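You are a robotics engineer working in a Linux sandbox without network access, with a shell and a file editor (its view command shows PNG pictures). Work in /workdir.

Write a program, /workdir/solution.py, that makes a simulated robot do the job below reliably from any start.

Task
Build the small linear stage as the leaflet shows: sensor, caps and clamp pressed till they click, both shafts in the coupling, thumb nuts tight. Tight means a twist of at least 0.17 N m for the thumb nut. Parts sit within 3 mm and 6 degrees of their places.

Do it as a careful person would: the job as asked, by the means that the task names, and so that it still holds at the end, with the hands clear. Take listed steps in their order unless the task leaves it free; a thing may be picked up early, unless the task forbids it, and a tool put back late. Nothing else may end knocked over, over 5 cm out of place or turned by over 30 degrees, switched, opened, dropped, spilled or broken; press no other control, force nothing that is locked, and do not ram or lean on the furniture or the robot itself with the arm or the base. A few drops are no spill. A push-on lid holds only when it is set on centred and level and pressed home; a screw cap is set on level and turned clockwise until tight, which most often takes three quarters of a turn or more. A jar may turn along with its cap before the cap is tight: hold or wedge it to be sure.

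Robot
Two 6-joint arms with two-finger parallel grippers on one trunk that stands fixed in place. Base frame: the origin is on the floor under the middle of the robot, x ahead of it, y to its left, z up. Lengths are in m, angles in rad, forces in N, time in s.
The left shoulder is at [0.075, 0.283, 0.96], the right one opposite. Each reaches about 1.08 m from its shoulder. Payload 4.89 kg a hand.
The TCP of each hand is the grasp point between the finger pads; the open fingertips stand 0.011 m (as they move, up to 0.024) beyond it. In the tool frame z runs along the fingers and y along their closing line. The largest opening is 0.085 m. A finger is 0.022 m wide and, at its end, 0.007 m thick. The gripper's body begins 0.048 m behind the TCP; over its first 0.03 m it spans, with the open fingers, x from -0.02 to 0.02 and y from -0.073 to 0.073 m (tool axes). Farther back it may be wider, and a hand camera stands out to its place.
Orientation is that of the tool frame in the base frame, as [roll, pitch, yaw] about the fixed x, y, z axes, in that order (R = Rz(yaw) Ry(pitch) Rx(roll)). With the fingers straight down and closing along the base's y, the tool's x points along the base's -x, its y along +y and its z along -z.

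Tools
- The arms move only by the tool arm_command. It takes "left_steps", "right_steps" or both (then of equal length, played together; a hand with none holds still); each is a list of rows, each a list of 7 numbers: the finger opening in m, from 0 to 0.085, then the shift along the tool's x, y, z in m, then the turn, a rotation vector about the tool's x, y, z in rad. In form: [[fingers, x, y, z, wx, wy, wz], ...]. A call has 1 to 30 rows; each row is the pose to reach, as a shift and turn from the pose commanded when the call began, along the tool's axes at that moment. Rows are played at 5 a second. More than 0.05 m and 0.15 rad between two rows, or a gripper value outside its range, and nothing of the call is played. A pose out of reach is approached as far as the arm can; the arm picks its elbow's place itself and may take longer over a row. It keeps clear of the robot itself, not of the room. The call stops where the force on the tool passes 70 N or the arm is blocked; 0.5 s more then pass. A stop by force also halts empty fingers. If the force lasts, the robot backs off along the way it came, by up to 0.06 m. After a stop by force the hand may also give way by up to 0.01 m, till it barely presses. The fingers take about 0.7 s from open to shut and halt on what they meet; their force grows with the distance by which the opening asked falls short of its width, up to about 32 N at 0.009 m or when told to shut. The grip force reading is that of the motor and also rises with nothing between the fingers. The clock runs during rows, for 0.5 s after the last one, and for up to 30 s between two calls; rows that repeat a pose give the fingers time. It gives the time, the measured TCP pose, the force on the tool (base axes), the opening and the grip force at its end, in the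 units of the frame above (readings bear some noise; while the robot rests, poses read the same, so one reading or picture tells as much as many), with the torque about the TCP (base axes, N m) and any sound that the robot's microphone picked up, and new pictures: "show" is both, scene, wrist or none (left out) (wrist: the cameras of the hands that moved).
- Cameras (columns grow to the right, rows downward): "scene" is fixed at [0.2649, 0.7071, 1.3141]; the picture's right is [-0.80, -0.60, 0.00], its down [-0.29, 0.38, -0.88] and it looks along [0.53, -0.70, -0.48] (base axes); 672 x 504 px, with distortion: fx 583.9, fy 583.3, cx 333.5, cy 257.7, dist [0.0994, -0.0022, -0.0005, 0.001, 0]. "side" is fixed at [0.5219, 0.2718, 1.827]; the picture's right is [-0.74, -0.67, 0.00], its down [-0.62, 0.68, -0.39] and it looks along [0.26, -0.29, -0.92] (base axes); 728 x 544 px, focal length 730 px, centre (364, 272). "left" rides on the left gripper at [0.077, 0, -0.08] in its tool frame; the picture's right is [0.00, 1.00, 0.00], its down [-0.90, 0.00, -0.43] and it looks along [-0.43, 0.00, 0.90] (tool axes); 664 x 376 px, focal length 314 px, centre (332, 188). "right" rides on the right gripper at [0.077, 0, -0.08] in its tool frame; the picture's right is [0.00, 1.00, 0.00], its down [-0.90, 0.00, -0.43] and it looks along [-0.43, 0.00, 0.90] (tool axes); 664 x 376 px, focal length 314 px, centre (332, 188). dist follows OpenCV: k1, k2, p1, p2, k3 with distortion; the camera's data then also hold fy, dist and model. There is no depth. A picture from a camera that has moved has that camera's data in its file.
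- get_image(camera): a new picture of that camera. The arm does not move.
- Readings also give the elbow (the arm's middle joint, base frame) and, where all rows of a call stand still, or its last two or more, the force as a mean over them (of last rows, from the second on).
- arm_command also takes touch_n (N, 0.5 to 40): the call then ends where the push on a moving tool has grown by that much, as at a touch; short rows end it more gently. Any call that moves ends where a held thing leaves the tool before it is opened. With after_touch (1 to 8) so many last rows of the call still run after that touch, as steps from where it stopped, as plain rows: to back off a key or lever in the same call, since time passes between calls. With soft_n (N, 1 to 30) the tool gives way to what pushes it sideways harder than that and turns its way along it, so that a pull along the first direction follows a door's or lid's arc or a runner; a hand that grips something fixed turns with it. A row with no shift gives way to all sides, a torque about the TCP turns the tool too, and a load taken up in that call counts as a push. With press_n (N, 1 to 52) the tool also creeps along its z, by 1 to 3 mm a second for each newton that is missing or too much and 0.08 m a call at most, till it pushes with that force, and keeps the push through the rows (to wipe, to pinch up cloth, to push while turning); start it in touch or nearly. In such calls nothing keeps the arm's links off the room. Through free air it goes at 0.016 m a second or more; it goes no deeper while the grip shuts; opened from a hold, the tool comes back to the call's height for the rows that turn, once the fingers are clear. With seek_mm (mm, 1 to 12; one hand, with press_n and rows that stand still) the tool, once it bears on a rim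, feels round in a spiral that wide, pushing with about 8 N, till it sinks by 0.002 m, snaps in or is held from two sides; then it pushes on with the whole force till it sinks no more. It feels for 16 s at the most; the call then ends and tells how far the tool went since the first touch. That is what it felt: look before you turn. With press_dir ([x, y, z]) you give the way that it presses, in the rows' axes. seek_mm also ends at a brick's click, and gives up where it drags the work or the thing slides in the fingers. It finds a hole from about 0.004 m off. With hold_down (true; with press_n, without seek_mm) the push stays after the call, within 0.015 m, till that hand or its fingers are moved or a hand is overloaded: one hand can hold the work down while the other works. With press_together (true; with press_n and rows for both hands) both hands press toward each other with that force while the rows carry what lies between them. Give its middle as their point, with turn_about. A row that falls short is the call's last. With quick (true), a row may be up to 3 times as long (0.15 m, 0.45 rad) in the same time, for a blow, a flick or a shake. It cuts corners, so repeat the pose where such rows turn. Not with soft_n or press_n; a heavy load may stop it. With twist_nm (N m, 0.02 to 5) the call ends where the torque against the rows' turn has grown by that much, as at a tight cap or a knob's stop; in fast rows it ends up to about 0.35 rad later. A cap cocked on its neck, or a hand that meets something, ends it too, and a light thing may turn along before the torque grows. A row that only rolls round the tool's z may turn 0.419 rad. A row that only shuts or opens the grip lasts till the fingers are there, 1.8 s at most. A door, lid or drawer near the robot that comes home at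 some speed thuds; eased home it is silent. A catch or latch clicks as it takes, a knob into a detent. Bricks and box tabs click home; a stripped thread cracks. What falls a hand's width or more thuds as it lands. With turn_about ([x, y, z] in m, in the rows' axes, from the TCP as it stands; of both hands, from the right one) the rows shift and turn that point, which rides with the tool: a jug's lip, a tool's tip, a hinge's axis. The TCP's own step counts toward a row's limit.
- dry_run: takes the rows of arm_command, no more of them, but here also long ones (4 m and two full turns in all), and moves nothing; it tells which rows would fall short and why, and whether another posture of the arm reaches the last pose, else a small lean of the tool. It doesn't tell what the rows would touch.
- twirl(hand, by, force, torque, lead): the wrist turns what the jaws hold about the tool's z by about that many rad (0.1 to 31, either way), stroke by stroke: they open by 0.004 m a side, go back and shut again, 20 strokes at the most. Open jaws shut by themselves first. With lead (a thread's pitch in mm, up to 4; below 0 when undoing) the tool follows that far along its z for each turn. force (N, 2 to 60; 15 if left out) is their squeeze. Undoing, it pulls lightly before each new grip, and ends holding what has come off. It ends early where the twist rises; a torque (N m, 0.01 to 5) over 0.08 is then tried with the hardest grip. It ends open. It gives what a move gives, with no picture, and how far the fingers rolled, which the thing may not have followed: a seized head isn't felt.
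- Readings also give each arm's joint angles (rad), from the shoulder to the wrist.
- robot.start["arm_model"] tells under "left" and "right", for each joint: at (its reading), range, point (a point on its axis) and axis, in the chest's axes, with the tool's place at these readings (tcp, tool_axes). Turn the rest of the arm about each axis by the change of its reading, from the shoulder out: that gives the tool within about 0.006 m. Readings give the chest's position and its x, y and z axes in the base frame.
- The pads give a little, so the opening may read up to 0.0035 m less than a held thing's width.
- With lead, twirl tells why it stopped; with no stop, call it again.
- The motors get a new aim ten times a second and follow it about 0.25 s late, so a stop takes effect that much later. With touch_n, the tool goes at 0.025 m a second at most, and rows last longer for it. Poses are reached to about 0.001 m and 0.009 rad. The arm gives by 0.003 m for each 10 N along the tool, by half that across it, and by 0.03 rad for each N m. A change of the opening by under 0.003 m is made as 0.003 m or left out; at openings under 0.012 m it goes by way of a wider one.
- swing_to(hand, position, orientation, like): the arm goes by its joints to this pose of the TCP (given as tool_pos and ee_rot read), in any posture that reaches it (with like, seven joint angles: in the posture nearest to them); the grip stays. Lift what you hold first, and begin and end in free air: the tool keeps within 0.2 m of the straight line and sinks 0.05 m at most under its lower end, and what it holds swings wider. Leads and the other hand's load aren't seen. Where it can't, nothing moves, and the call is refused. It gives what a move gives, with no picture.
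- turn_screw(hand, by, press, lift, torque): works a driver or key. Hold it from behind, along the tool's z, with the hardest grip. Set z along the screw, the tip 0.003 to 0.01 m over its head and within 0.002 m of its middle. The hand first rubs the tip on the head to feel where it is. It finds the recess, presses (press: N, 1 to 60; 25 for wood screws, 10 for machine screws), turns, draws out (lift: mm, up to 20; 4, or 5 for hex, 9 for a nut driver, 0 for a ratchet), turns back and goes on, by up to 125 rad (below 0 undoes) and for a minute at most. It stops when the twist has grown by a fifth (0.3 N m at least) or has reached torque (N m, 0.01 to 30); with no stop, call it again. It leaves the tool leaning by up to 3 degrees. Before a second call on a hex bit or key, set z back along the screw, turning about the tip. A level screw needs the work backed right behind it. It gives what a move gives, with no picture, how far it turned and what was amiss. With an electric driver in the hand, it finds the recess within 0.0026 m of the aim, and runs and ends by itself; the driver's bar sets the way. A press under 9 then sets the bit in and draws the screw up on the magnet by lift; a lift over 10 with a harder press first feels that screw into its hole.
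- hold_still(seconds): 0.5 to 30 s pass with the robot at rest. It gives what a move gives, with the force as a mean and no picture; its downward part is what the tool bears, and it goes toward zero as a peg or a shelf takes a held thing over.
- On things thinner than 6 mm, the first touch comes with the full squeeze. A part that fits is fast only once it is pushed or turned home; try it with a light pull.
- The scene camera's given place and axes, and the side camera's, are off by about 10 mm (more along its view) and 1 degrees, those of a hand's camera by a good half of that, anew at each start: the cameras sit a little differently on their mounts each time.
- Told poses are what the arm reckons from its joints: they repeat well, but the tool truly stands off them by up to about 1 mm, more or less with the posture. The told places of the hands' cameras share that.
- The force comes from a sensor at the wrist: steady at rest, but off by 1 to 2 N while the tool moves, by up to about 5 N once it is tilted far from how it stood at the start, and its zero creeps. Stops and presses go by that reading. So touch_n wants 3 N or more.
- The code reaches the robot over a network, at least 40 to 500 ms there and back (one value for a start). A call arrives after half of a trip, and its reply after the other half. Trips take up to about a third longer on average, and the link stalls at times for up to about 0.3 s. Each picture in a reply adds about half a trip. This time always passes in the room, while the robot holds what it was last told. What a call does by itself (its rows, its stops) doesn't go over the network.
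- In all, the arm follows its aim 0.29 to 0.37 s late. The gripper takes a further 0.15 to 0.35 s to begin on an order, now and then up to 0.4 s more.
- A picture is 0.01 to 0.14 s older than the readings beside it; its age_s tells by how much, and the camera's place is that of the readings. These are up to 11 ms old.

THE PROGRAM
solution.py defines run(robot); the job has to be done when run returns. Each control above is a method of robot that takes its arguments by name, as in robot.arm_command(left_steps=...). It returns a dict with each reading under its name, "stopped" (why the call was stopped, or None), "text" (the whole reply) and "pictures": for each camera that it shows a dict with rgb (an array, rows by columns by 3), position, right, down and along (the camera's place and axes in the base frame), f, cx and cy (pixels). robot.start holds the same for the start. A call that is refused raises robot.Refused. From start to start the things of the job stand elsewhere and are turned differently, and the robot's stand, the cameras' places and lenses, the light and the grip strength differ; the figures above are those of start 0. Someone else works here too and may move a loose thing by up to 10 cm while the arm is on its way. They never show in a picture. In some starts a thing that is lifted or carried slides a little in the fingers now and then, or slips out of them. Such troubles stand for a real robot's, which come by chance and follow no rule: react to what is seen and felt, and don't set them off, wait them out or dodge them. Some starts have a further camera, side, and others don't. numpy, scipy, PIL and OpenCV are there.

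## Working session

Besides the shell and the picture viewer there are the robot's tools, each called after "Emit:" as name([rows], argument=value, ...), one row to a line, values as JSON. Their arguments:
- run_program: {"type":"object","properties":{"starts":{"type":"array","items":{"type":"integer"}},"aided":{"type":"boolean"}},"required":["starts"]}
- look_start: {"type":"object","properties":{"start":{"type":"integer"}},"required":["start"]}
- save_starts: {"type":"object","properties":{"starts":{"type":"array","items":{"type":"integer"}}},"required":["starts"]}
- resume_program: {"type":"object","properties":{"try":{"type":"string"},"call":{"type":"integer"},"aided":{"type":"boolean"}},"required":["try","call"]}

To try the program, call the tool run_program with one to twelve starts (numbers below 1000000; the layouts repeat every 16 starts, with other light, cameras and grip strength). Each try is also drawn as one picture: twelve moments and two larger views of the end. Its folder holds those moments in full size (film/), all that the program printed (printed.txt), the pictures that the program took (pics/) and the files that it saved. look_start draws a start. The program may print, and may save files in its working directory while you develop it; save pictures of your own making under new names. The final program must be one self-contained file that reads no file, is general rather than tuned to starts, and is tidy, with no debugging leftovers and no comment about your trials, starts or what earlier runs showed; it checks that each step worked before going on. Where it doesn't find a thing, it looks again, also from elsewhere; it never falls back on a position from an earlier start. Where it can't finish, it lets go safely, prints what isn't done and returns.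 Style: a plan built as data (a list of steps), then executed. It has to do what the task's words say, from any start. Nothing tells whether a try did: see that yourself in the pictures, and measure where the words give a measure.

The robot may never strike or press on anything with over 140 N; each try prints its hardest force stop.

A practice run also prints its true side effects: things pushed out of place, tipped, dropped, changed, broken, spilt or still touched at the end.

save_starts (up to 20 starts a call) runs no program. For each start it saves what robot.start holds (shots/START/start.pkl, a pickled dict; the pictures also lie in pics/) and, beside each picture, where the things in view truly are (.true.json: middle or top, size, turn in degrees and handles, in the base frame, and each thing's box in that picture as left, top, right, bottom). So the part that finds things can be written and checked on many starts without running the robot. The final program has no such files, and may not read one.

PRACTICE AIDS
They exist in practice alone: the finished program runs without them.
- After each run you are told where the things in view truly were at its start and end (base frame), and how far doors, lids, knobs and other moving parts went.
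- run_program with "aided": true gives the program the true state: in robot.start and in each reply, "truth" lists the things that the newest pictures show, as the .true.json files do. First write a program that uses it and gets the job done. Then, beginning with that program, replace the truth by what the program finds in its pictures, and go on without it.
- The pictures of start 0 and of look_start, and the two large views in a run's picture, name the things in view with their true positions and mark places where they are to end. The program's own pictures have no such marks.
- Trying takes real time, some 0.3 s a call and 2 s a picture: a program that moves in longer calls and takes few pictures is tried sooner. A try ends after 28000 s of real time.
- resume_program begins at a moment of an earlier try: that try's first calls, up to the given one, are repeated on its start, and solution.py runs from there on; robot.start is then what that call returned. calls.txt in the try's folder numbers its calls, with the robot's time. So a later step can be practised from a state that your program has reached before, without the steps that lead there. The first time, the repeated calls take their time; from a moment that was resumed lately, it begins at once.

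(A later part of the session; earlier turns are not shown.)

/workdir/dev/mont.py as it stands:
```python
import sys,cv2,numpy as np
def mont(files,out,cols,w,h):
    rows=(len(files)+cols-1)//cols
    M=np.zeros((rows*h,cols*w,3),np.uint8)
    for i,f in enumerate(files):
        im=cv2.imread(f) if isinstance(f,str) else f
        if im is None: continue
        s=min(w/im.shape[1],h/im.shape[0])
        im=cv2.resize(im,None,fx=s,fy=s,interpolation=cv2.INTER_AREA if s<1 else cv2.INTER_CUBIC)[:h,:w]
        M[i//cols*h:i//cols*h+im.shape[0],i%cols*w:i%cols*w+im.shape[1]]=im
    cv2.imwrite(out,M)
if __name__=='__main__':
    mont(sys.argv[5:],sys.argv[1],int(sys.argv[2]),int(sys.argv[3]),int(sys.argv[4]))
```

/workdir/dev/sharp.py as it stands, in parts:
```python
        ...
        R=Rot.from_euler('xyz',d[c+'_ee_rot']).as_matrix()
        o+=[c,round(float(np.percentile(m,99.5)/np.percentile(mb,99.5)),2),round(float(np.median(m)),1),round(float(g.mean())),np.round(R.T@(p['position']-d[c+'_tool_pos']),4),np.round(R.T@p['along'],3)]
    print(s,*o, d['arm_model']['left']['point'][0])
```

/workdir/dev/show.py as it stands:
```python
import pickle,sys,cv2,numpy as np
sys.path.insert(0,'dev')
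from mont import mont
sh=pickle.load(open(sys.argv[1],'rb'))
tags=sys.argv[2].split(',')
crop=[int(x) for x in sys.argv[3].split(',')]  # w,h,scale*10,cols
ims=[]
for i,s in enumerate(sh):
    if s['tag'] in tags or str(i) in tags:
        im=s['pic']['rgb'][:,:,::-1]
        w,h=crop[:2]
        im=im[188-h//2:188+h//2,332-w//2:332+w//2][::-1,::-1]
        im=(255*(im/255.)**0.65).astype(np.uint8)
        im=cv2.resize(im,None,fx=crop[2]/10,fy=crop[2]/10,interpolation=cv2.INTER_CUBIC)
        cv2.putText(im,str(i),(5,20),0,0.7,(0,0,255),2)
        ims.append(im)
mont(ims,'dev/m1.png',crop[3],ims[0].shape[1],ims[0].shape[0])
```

View /workdir/dev/m1.png

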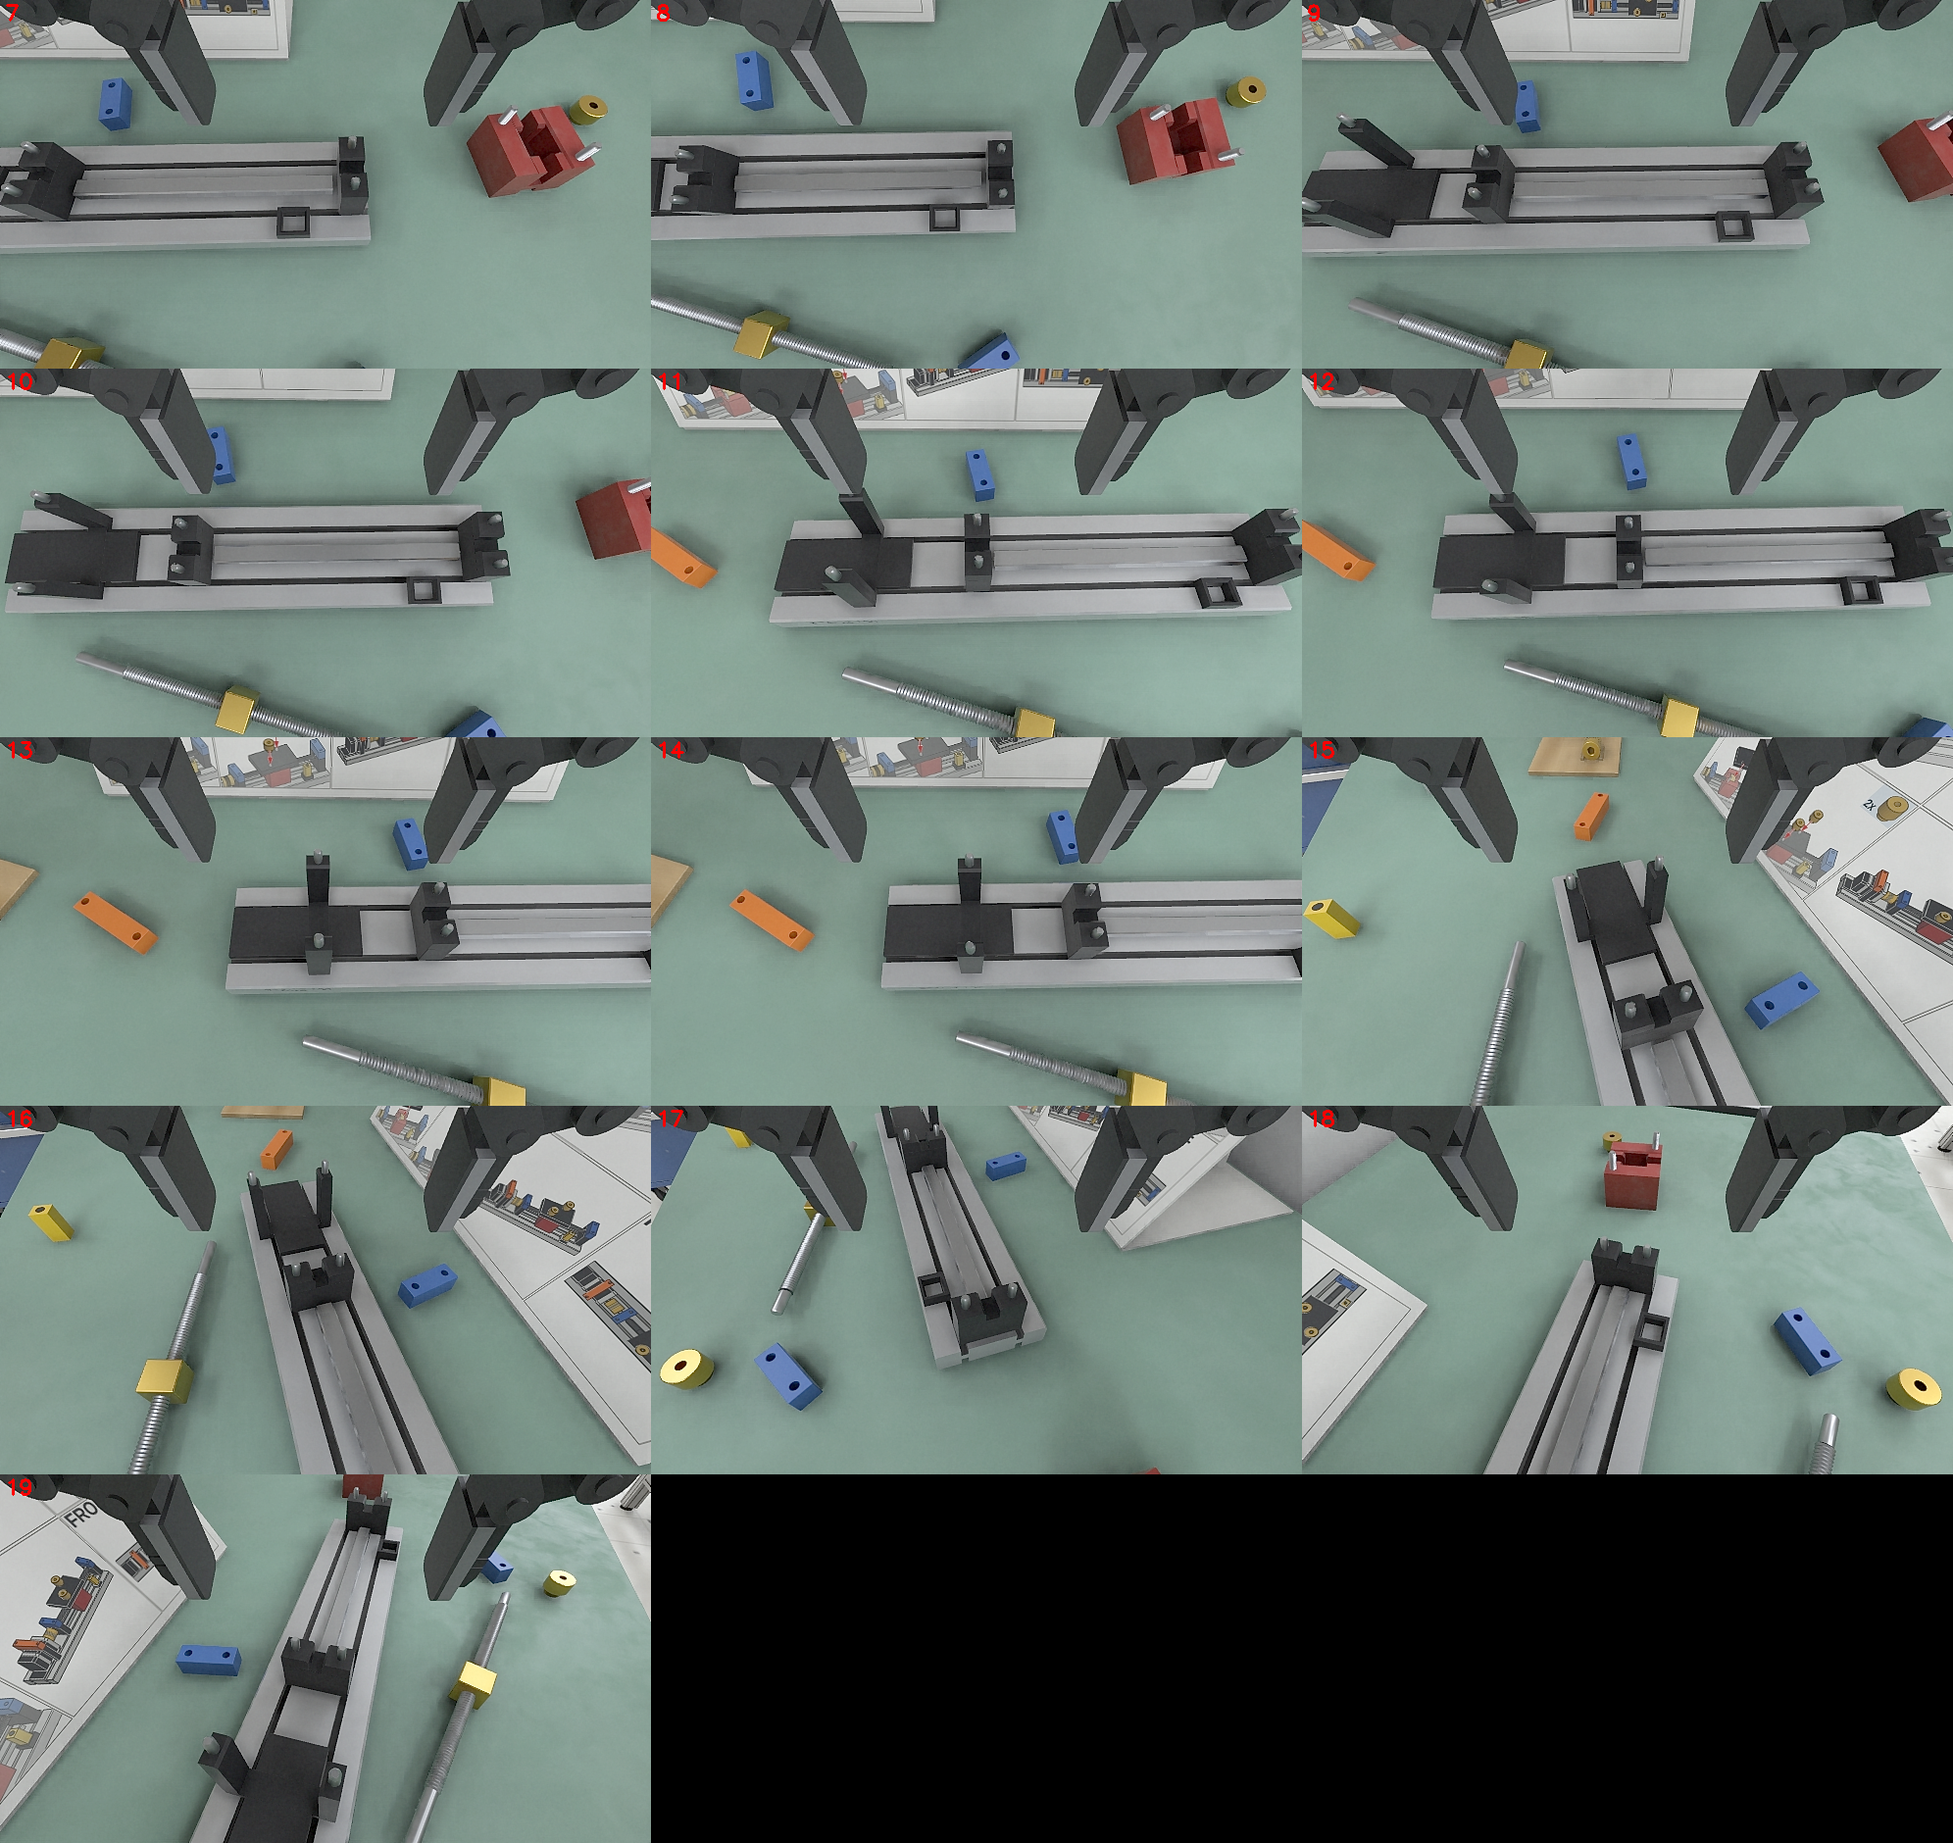

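```bash
cd /workdir; python3 dev/show.py runs/003_start12/shots.pkl carr,cap,nut,sensor 200,170,24,4; cp dev/m1.png dev/m2.png;  python3 dev/show.py runs/003_start12/shots.pkl screw,motor,clamp,coup,plate 490,330,10,4
```

```text
(no output)
```

View /workdir/dev/m2.png

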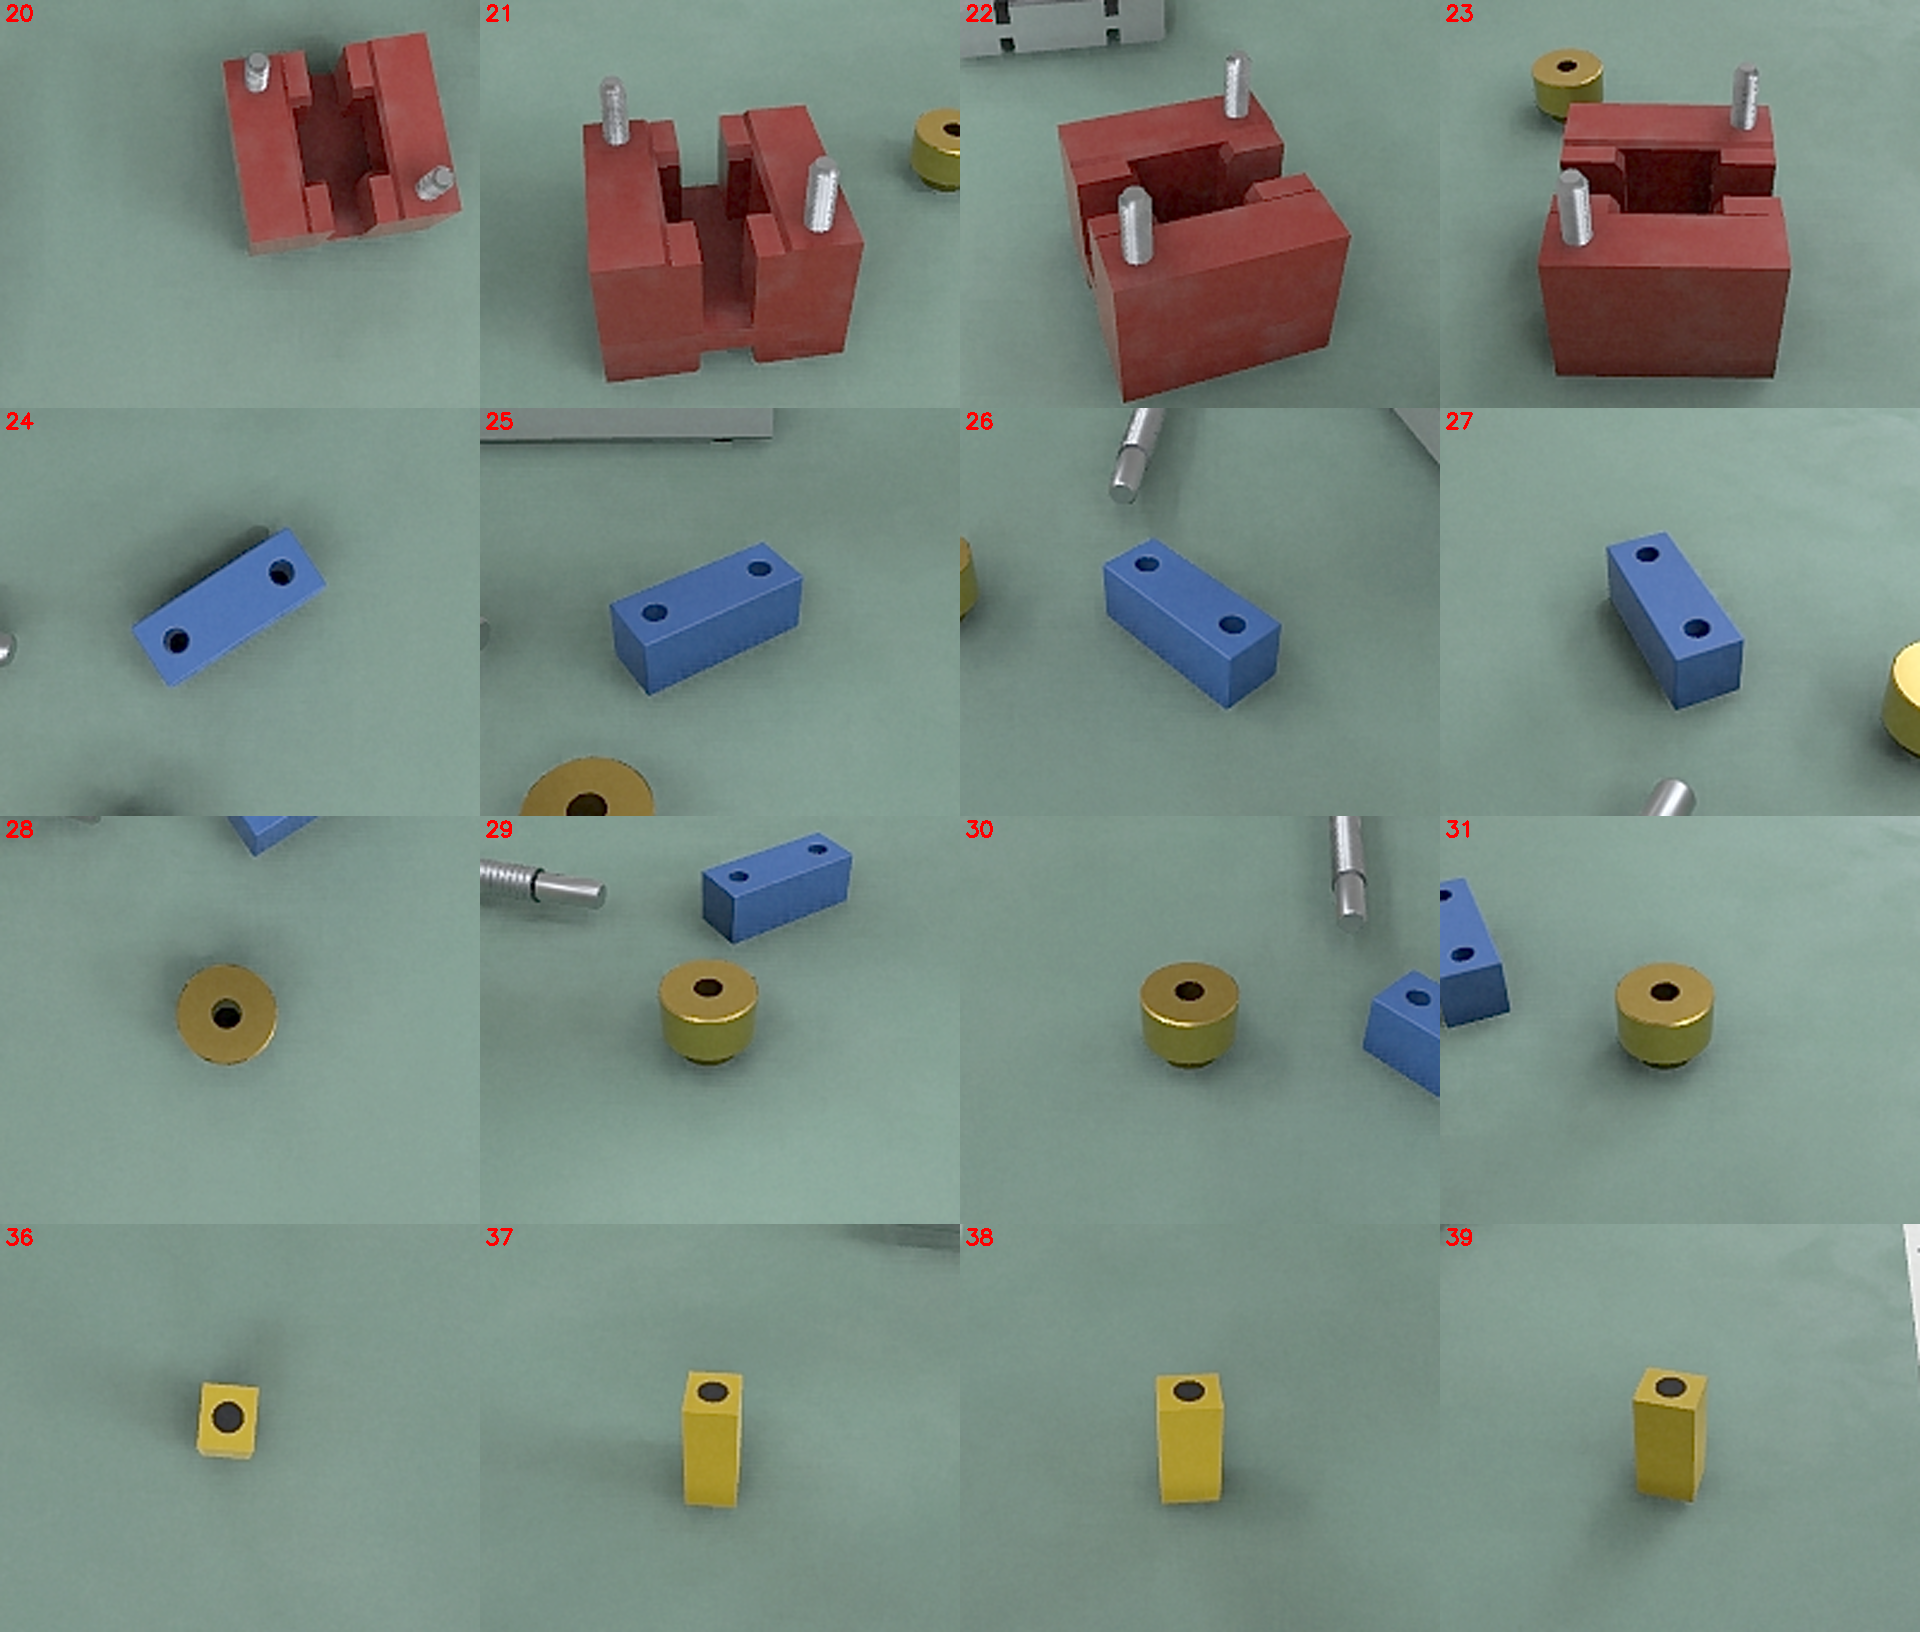

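View /workdir/dev/m1.png

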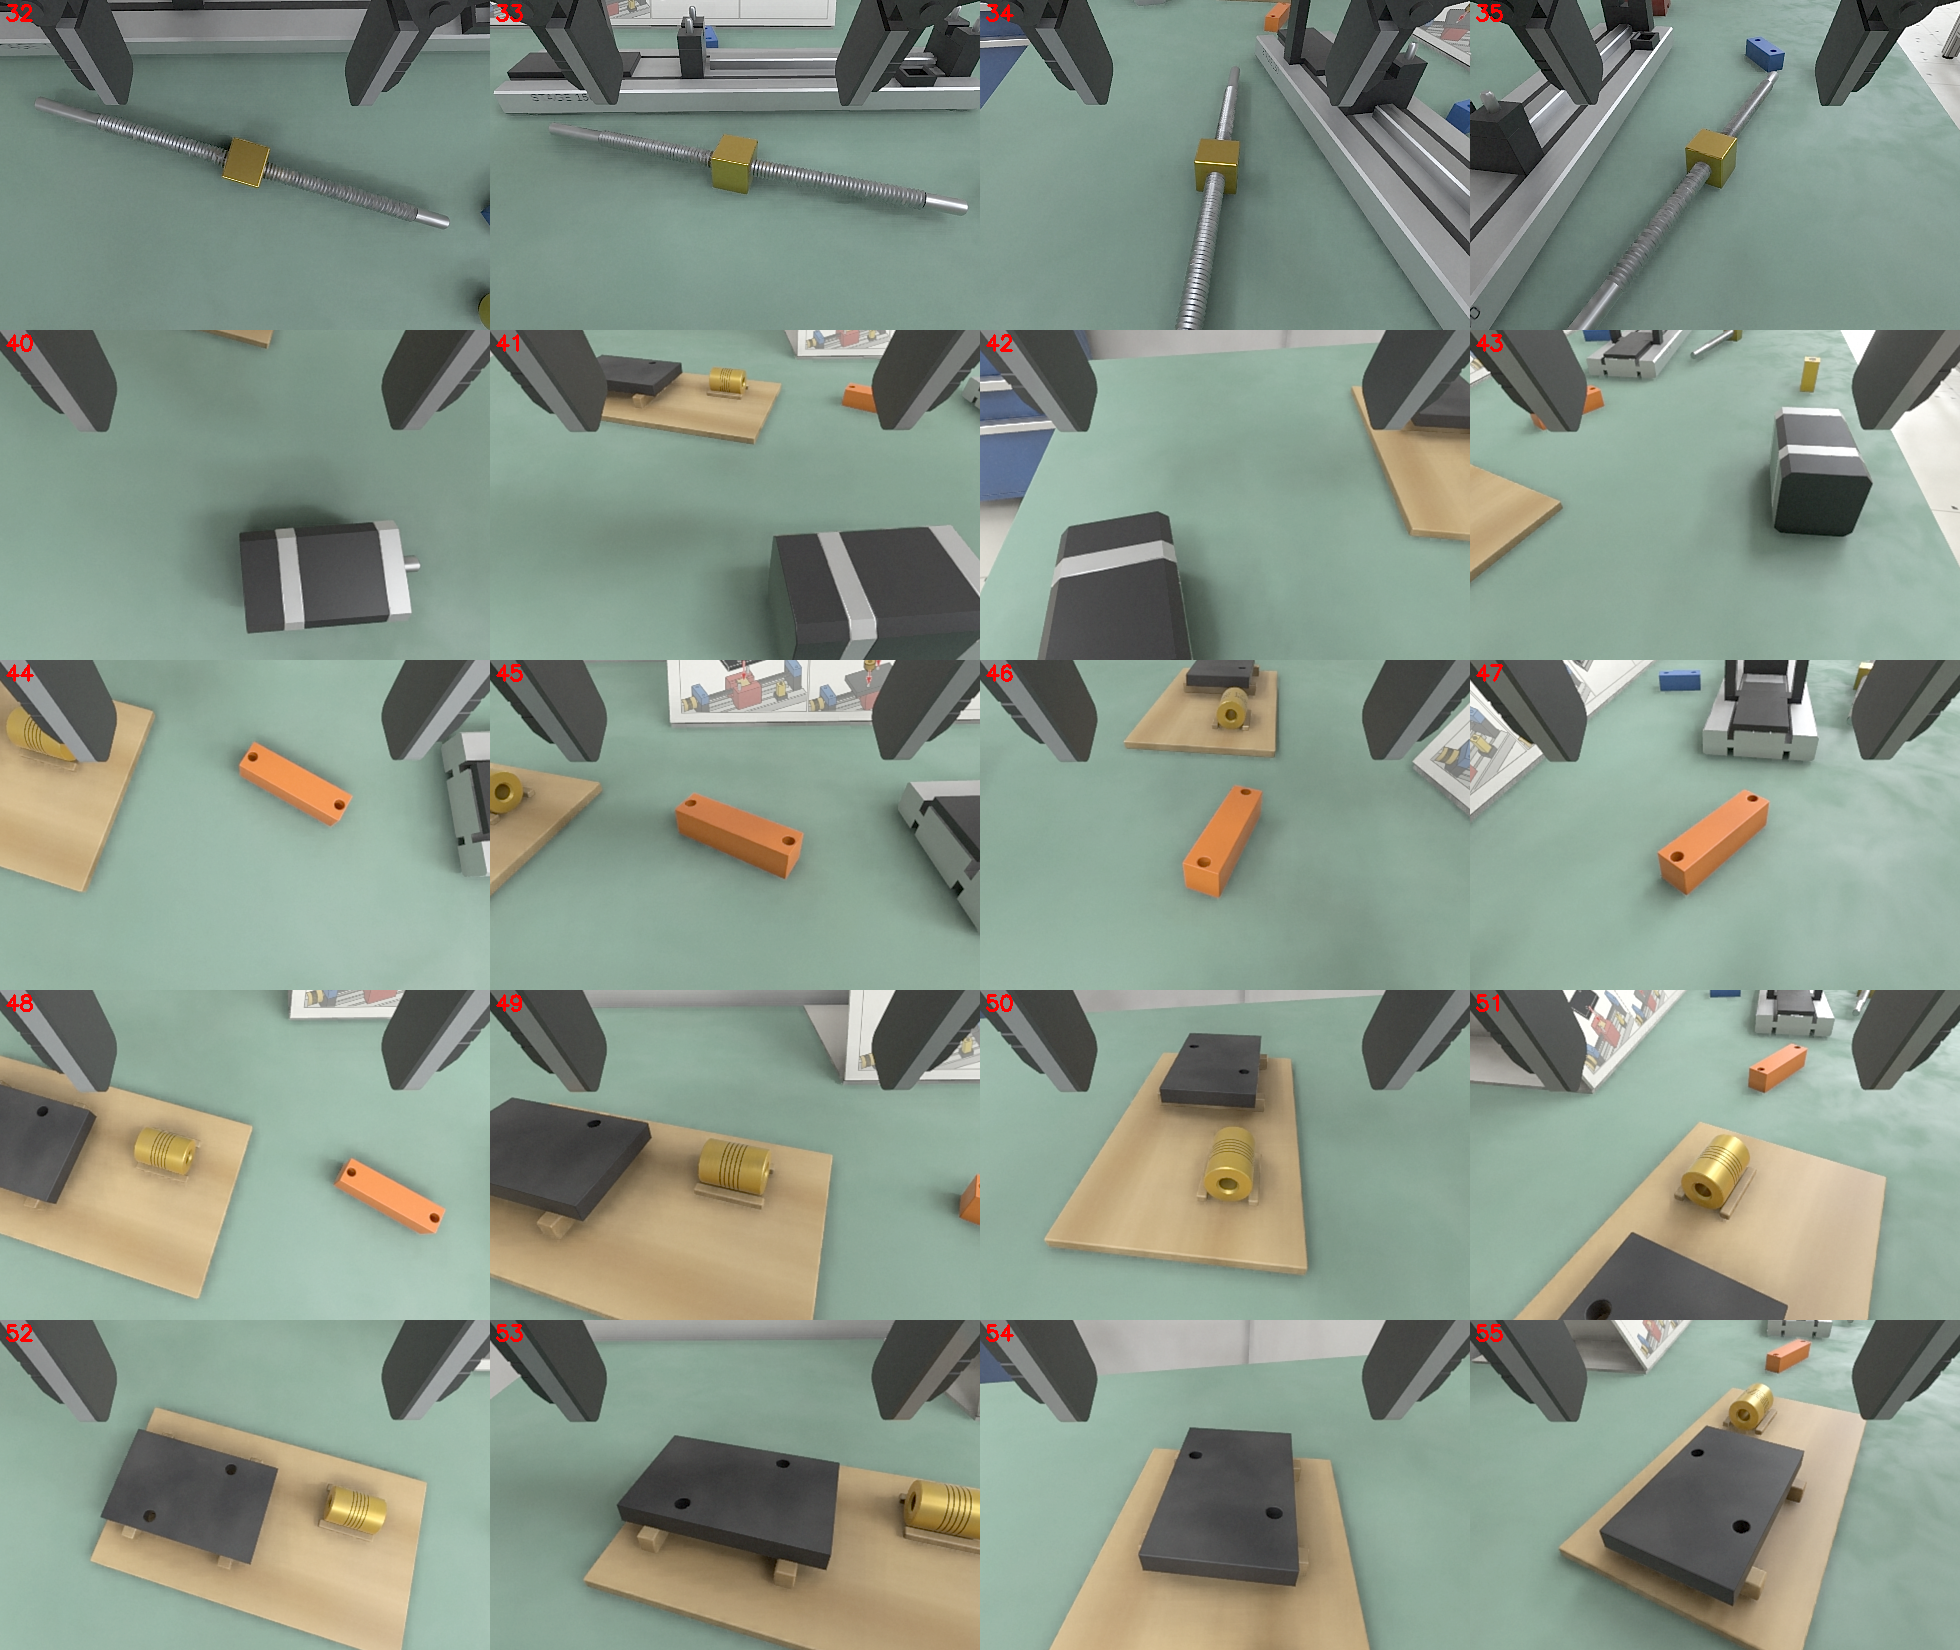

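```bash
cd /workdir; python3 dev/show.py runs/003_start12/shots.pkl 3,5,6,2 600,376,16,2
```

```text
(no output)
```

View /workdir/dev/m1.png

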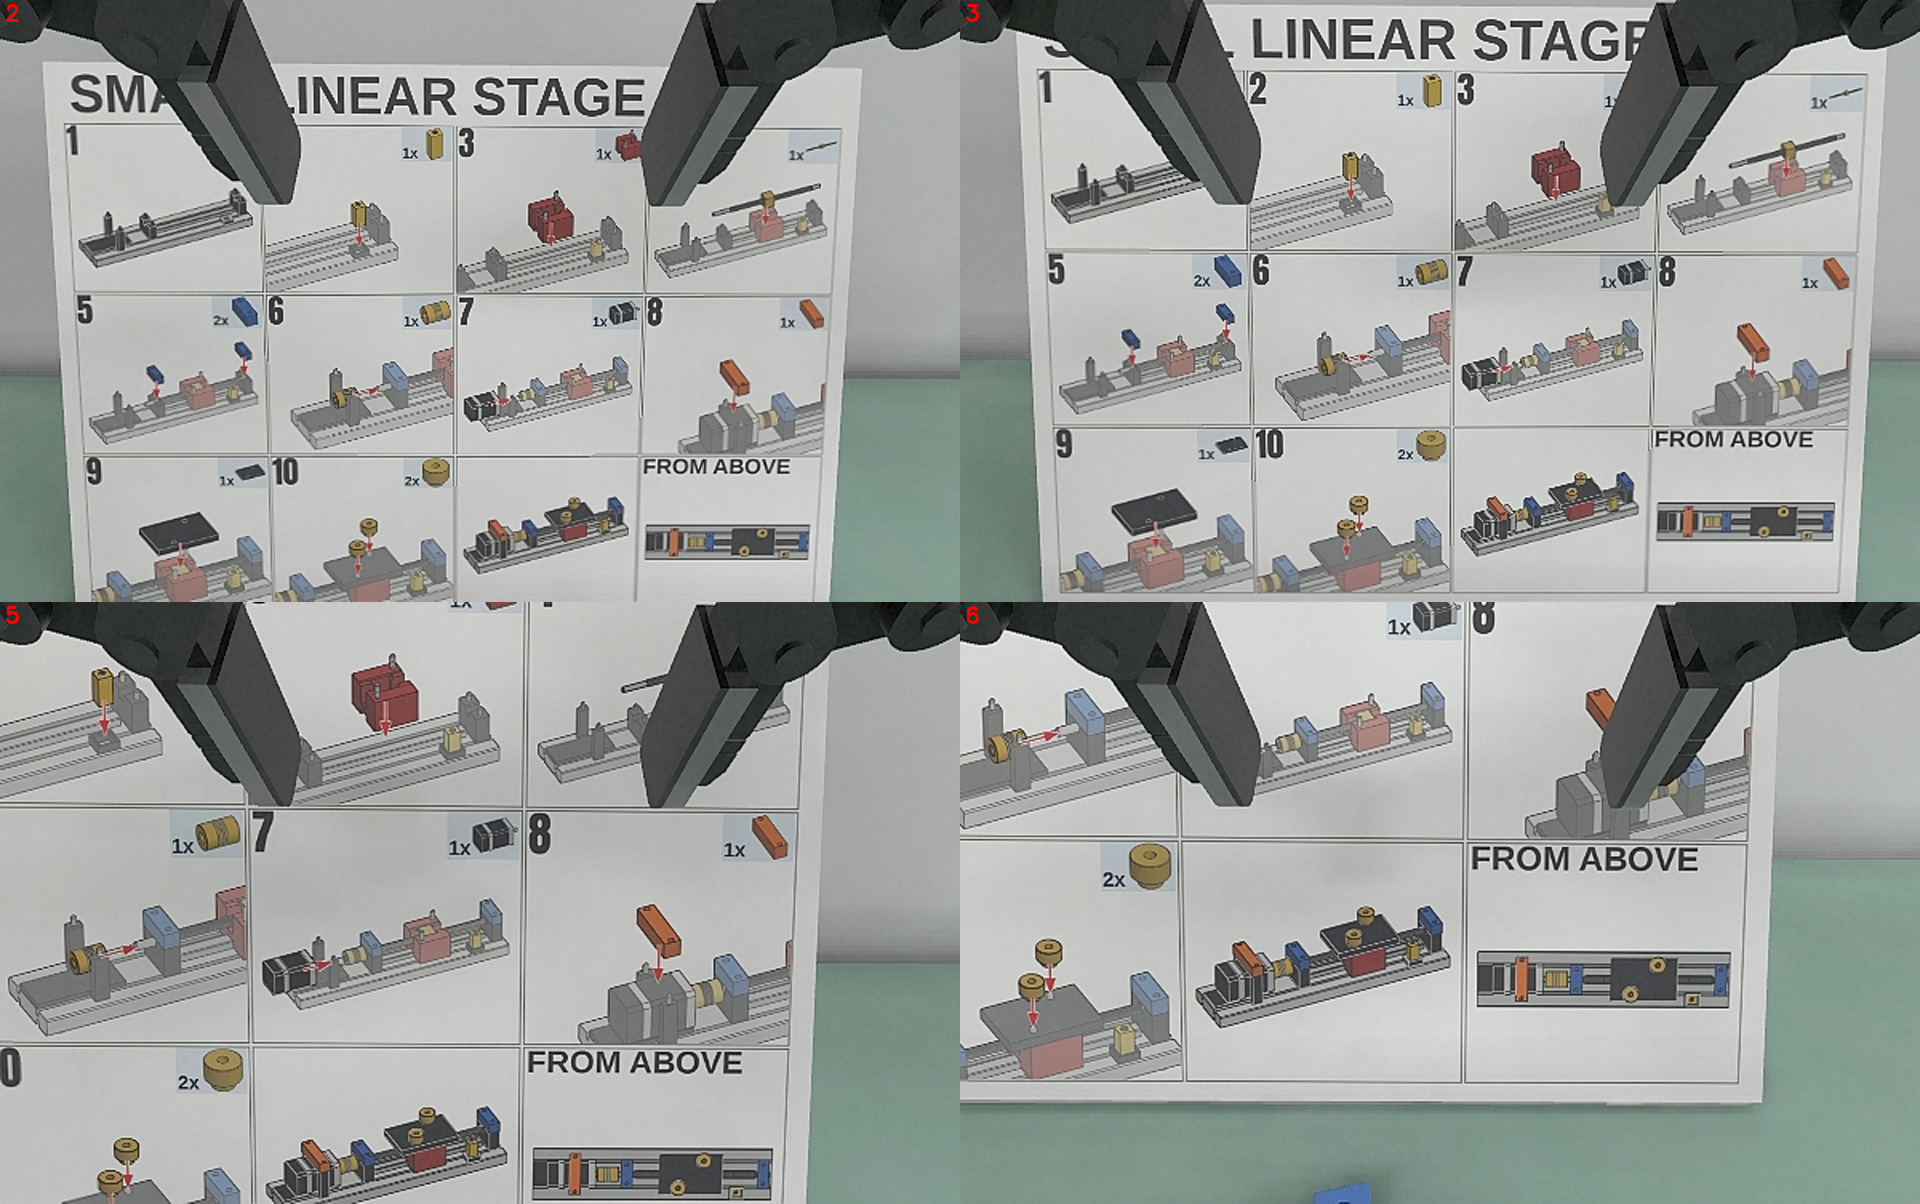

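```bash
cd /workdir; cat > dev/ba.py <<'E'
import pickle,sys,cv2,numpy as np
from scipy.spatial.transform import Rotation as Rot
from scipy.optimize import least_squares
np.set_printoptions(suppress=True,linewidth=200,precision=4)
sh=pickle.load(open(sys.argv[1],'rb'))
def cam(s,x):
    p=s['pic'];R=np.c_[p['right'],p['down'],p['along']]; R=Rot.from_matrix(R).as_matrix()
    return R@Rot.from_rotvec(x[3:6]).as_matrix(), p['position']+R@x[:3]
out={}
for hand in ('right','left'):
    S=[s for s in sh if s['hand']==hand]
    sift=cv2.SIFT_create(contrastThreshold=0.02); F=[]
    for s in S:
        g=cv2.cvtColor(s['pic']['rgb'],cv2.COLOR_RGB2GRAY); m=np.full(g.shape,255,np.uint8); m[235:,:240]=0;m[235:,420:]=0
        k,d=sift.detectAndCompute(g,m); F.append((np.array([q.pt for q in k])-0.25,d))
    M=[];bf=cv2.BFMatcher()
    for i in range(len(S)):
        for j in range(i):
            if F[i][1] is None or F[j][1] is None or len(F[j][1])<3: continue
            if np.linalg.norm(S[i]['pic']['position']-S[j]['pic']['position'])<0.02: continue
            mm=[a for a,b in bf.knnMatch(F[i][1],F[j][1],k=2) if a.distance<0.7*b.distance]
            if len(mm)>60: mm=sorted(mm,key=lambda a:a.distance)[:60]
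            if mm: M.append((i,j,F[i][0][[a.queryIdx for a in mm]],F[j][0][[a.trainIdx for a in mm]]))
    def res(x):
        C=[cam(s,x) for s in S]; r=[]; f=314.2
        for i,j,a,b in M:
            da=np.c_[(a-[331.5,187.5])/f,np.ones(len(a))]@C[i][0].T; db=np.c_[(b-[331.5,187.5])/f,np.ones(len(a))]@C[j][0].T
            t=C[j][1]-C[i][1]; na=np.cross(t,da); nb=np.cross(t,db)
            e=(na*db).sum(1); la=(nb@C[i][0])[:,:2]; lb=(na@C[j][0])[:,:2]
            r.append(f*e/np.sqrt((la**2).sum(1)+(lb**2).sum(1)))
        return np.concatenate(r)
    x=np.zeros(6)
    for sc in (5,2,1,0.4):
        o=least_squares(res,x,loss='cauchy',f_scale=sc,x_scale=0.01); x=o.x
    r=res(x); J=o.jac
    print(hand,len(r),np.median(abs(r)),x*1000,np.sqrt(np.diag(np.linalg.inv(J.T@J)))*300)
    out[hand]=x
pickle.dump(out,open(sys.argv[1].replace('shots','cal'),'wb'))
E
python3 dev/ba.py runs/003_start12/shots.pkl
cat > dev/ortho.py <<'E'
import pickle,sys,cv2,numpy as np
from scipy.spatial.transform import Rotation as Rot
sh=pickle.load(open('runs/003_start12/shots.pkl','rb')); cal=pickle.load(open('runs/003_start12/cal.pkl','rb'))
def cam(s):
    x=cal[s['hand']]
    p=s['pic'];R=np.c_[p['right'],p['down'],p['along']]; R=Rot.from_matrix(R).as_matrix()
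    return R@Rot.from_rotvec(x[3:6]).as_matrix(), p['position']+R@x[:3]
def ortho(i,org,yaw,plane,ur,vr,sc):
    # plane: ('z',h) / ('y',c) / ('x',c), mm
    R,t=cam(sh[i]); u,v=np.meshgrid(np.arange(ur[0],ur[1],1/sc),np.arange(vr[1],vr[0],-1/sc)); w=np.full_like(u,plane[1])
    P={'z':(u,v,w),'y':(u,w,v),'x':(w,u,v)}[plane[0]]
    P=np.stack(P,-1)/1000@Rot.from_euler('z',yaw,degrees=True).as_matrix().T+org
    c=(P-t)@R; px=c[...,:2]/c[...,2:]*314.2+[331.5,187.5]
    im=cv2.remap(sh[i]['pic']['rgb'][:,:,::-1],px[...,0].astype('f'),px[...,1].astype('f'),cv2.INTER_CUBIC)
    im=(255*(im/255.)**0.55).astype(np.uint8); ov=im.copy()
    for a in range(int(np.ceil(ur[0]/10))*10,int(ur[1]),10):
        X=int(round((a-ur[0])*sc)); cv2.line(ov,(X,0),(X,9999),(0,0,255),1); cv2.putText(im,str(a),(X+2,12),0,0.4,(255,0,0),1)
    for a in range(int(np.ceil(vr[0]/10))*10,int(vr[1]),10):
        Y=int(round((vr[1]-a)*sc)); cv2.line(ov,(0,Y),(9999,Y),(0,0,255),1); cv2.putText(im,str(a),(2,Y-2),0,0.4,(255,0,0),1)
    return cv2.addWeighted(im,0.7,ov,0.3,0)
if __name__=='__main__':
    b=[0.865,-0.152,0.74]
    ims=[ortho(10,b,-89,('z',20),(-180,180),(-42,42),5),ortho(12,b,-89,('z',20),(-180,180),(-42,42),5),ortho(33,b,-89,('y',-21),(-180,180),(0,84),5)]
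    cv2.imwrite('dev/m1.png',np.vstack(ims))
E
python3 dev/ortho.py
```

```text
right 5167 11.438447283813945 [-1.2581  0.4881 -8.292   3.4351 -8.9629 -4.0342] [0.0452 0.0679 0.0603 0.1443 0.1484 0.0866]
left 1106 41.443635691855945 [ 1.0968  2.8486 17.0656 -3.8864  3.397   7.0697] [0.1007 0.1647 0.1669 0.5956 0.44   0.3356]
```

View /workdir/dev/m1.png

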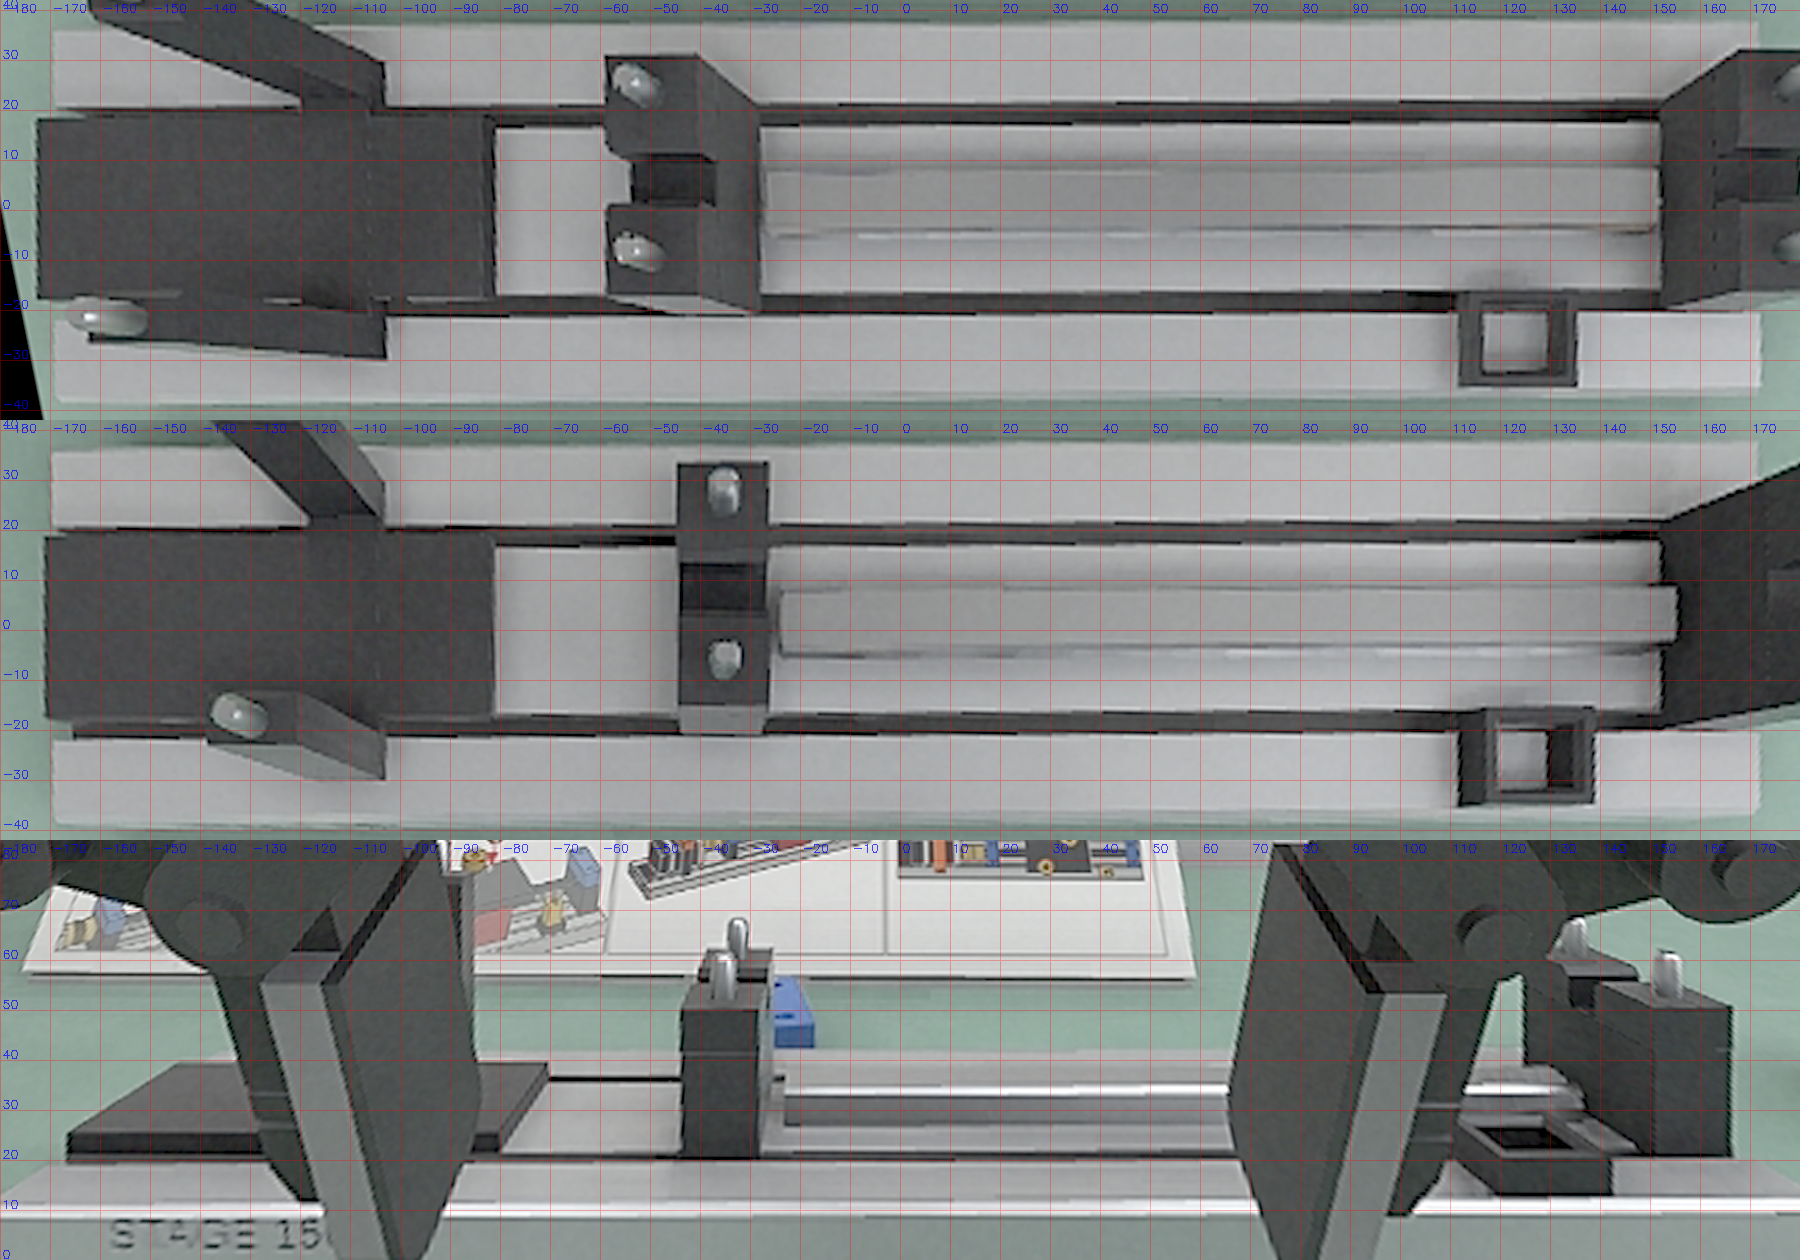

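```bash
cd /workdir; cat > dev/o2.py <<'E'
import sys; sys.path.insert(0,'dev')
from ortho import *
from mont import mont
b=[0.865,-0.152,0.74]; c=[0.897,-0.443,0.74]
ims=[ortho(21,c,-171,('z',36),(-35,35),(-35,35),6),ortho(21,c,-171,('x',25),(-35,35),(-5,65),6),ortho(23,c,-171,('y',-28),(-35,35),(-5,65),6),ortho(20,c,-171,('z',34),(-35,35),(-35,35),6),
ortho(17,b,-89,('x',168),(-35,35),(0,70),6),ortho(8,b,-89,('z',30),(90,160),(-50,20),6),ortho(15,b,-89,('x',-103),(-35,35),(15,85),6),ortho(29,[0.681,-0.285,0.74],0,('x',0),(-17.5,17.5),(-8,27),12)]
mont(ims,'dev/m2.png',4,420,420)
a=cv2.imread('dev/m2.png')
s=ortho(32,[0.762,-0.144,0.74],-106,('z',11),(-120,120),(-15,15),7)
cv2.imwrite('dev/m1.png',np.vstack([a,s[:,:1680]]))
E
python3 dev/o2.py
```

```text
(no output)
```

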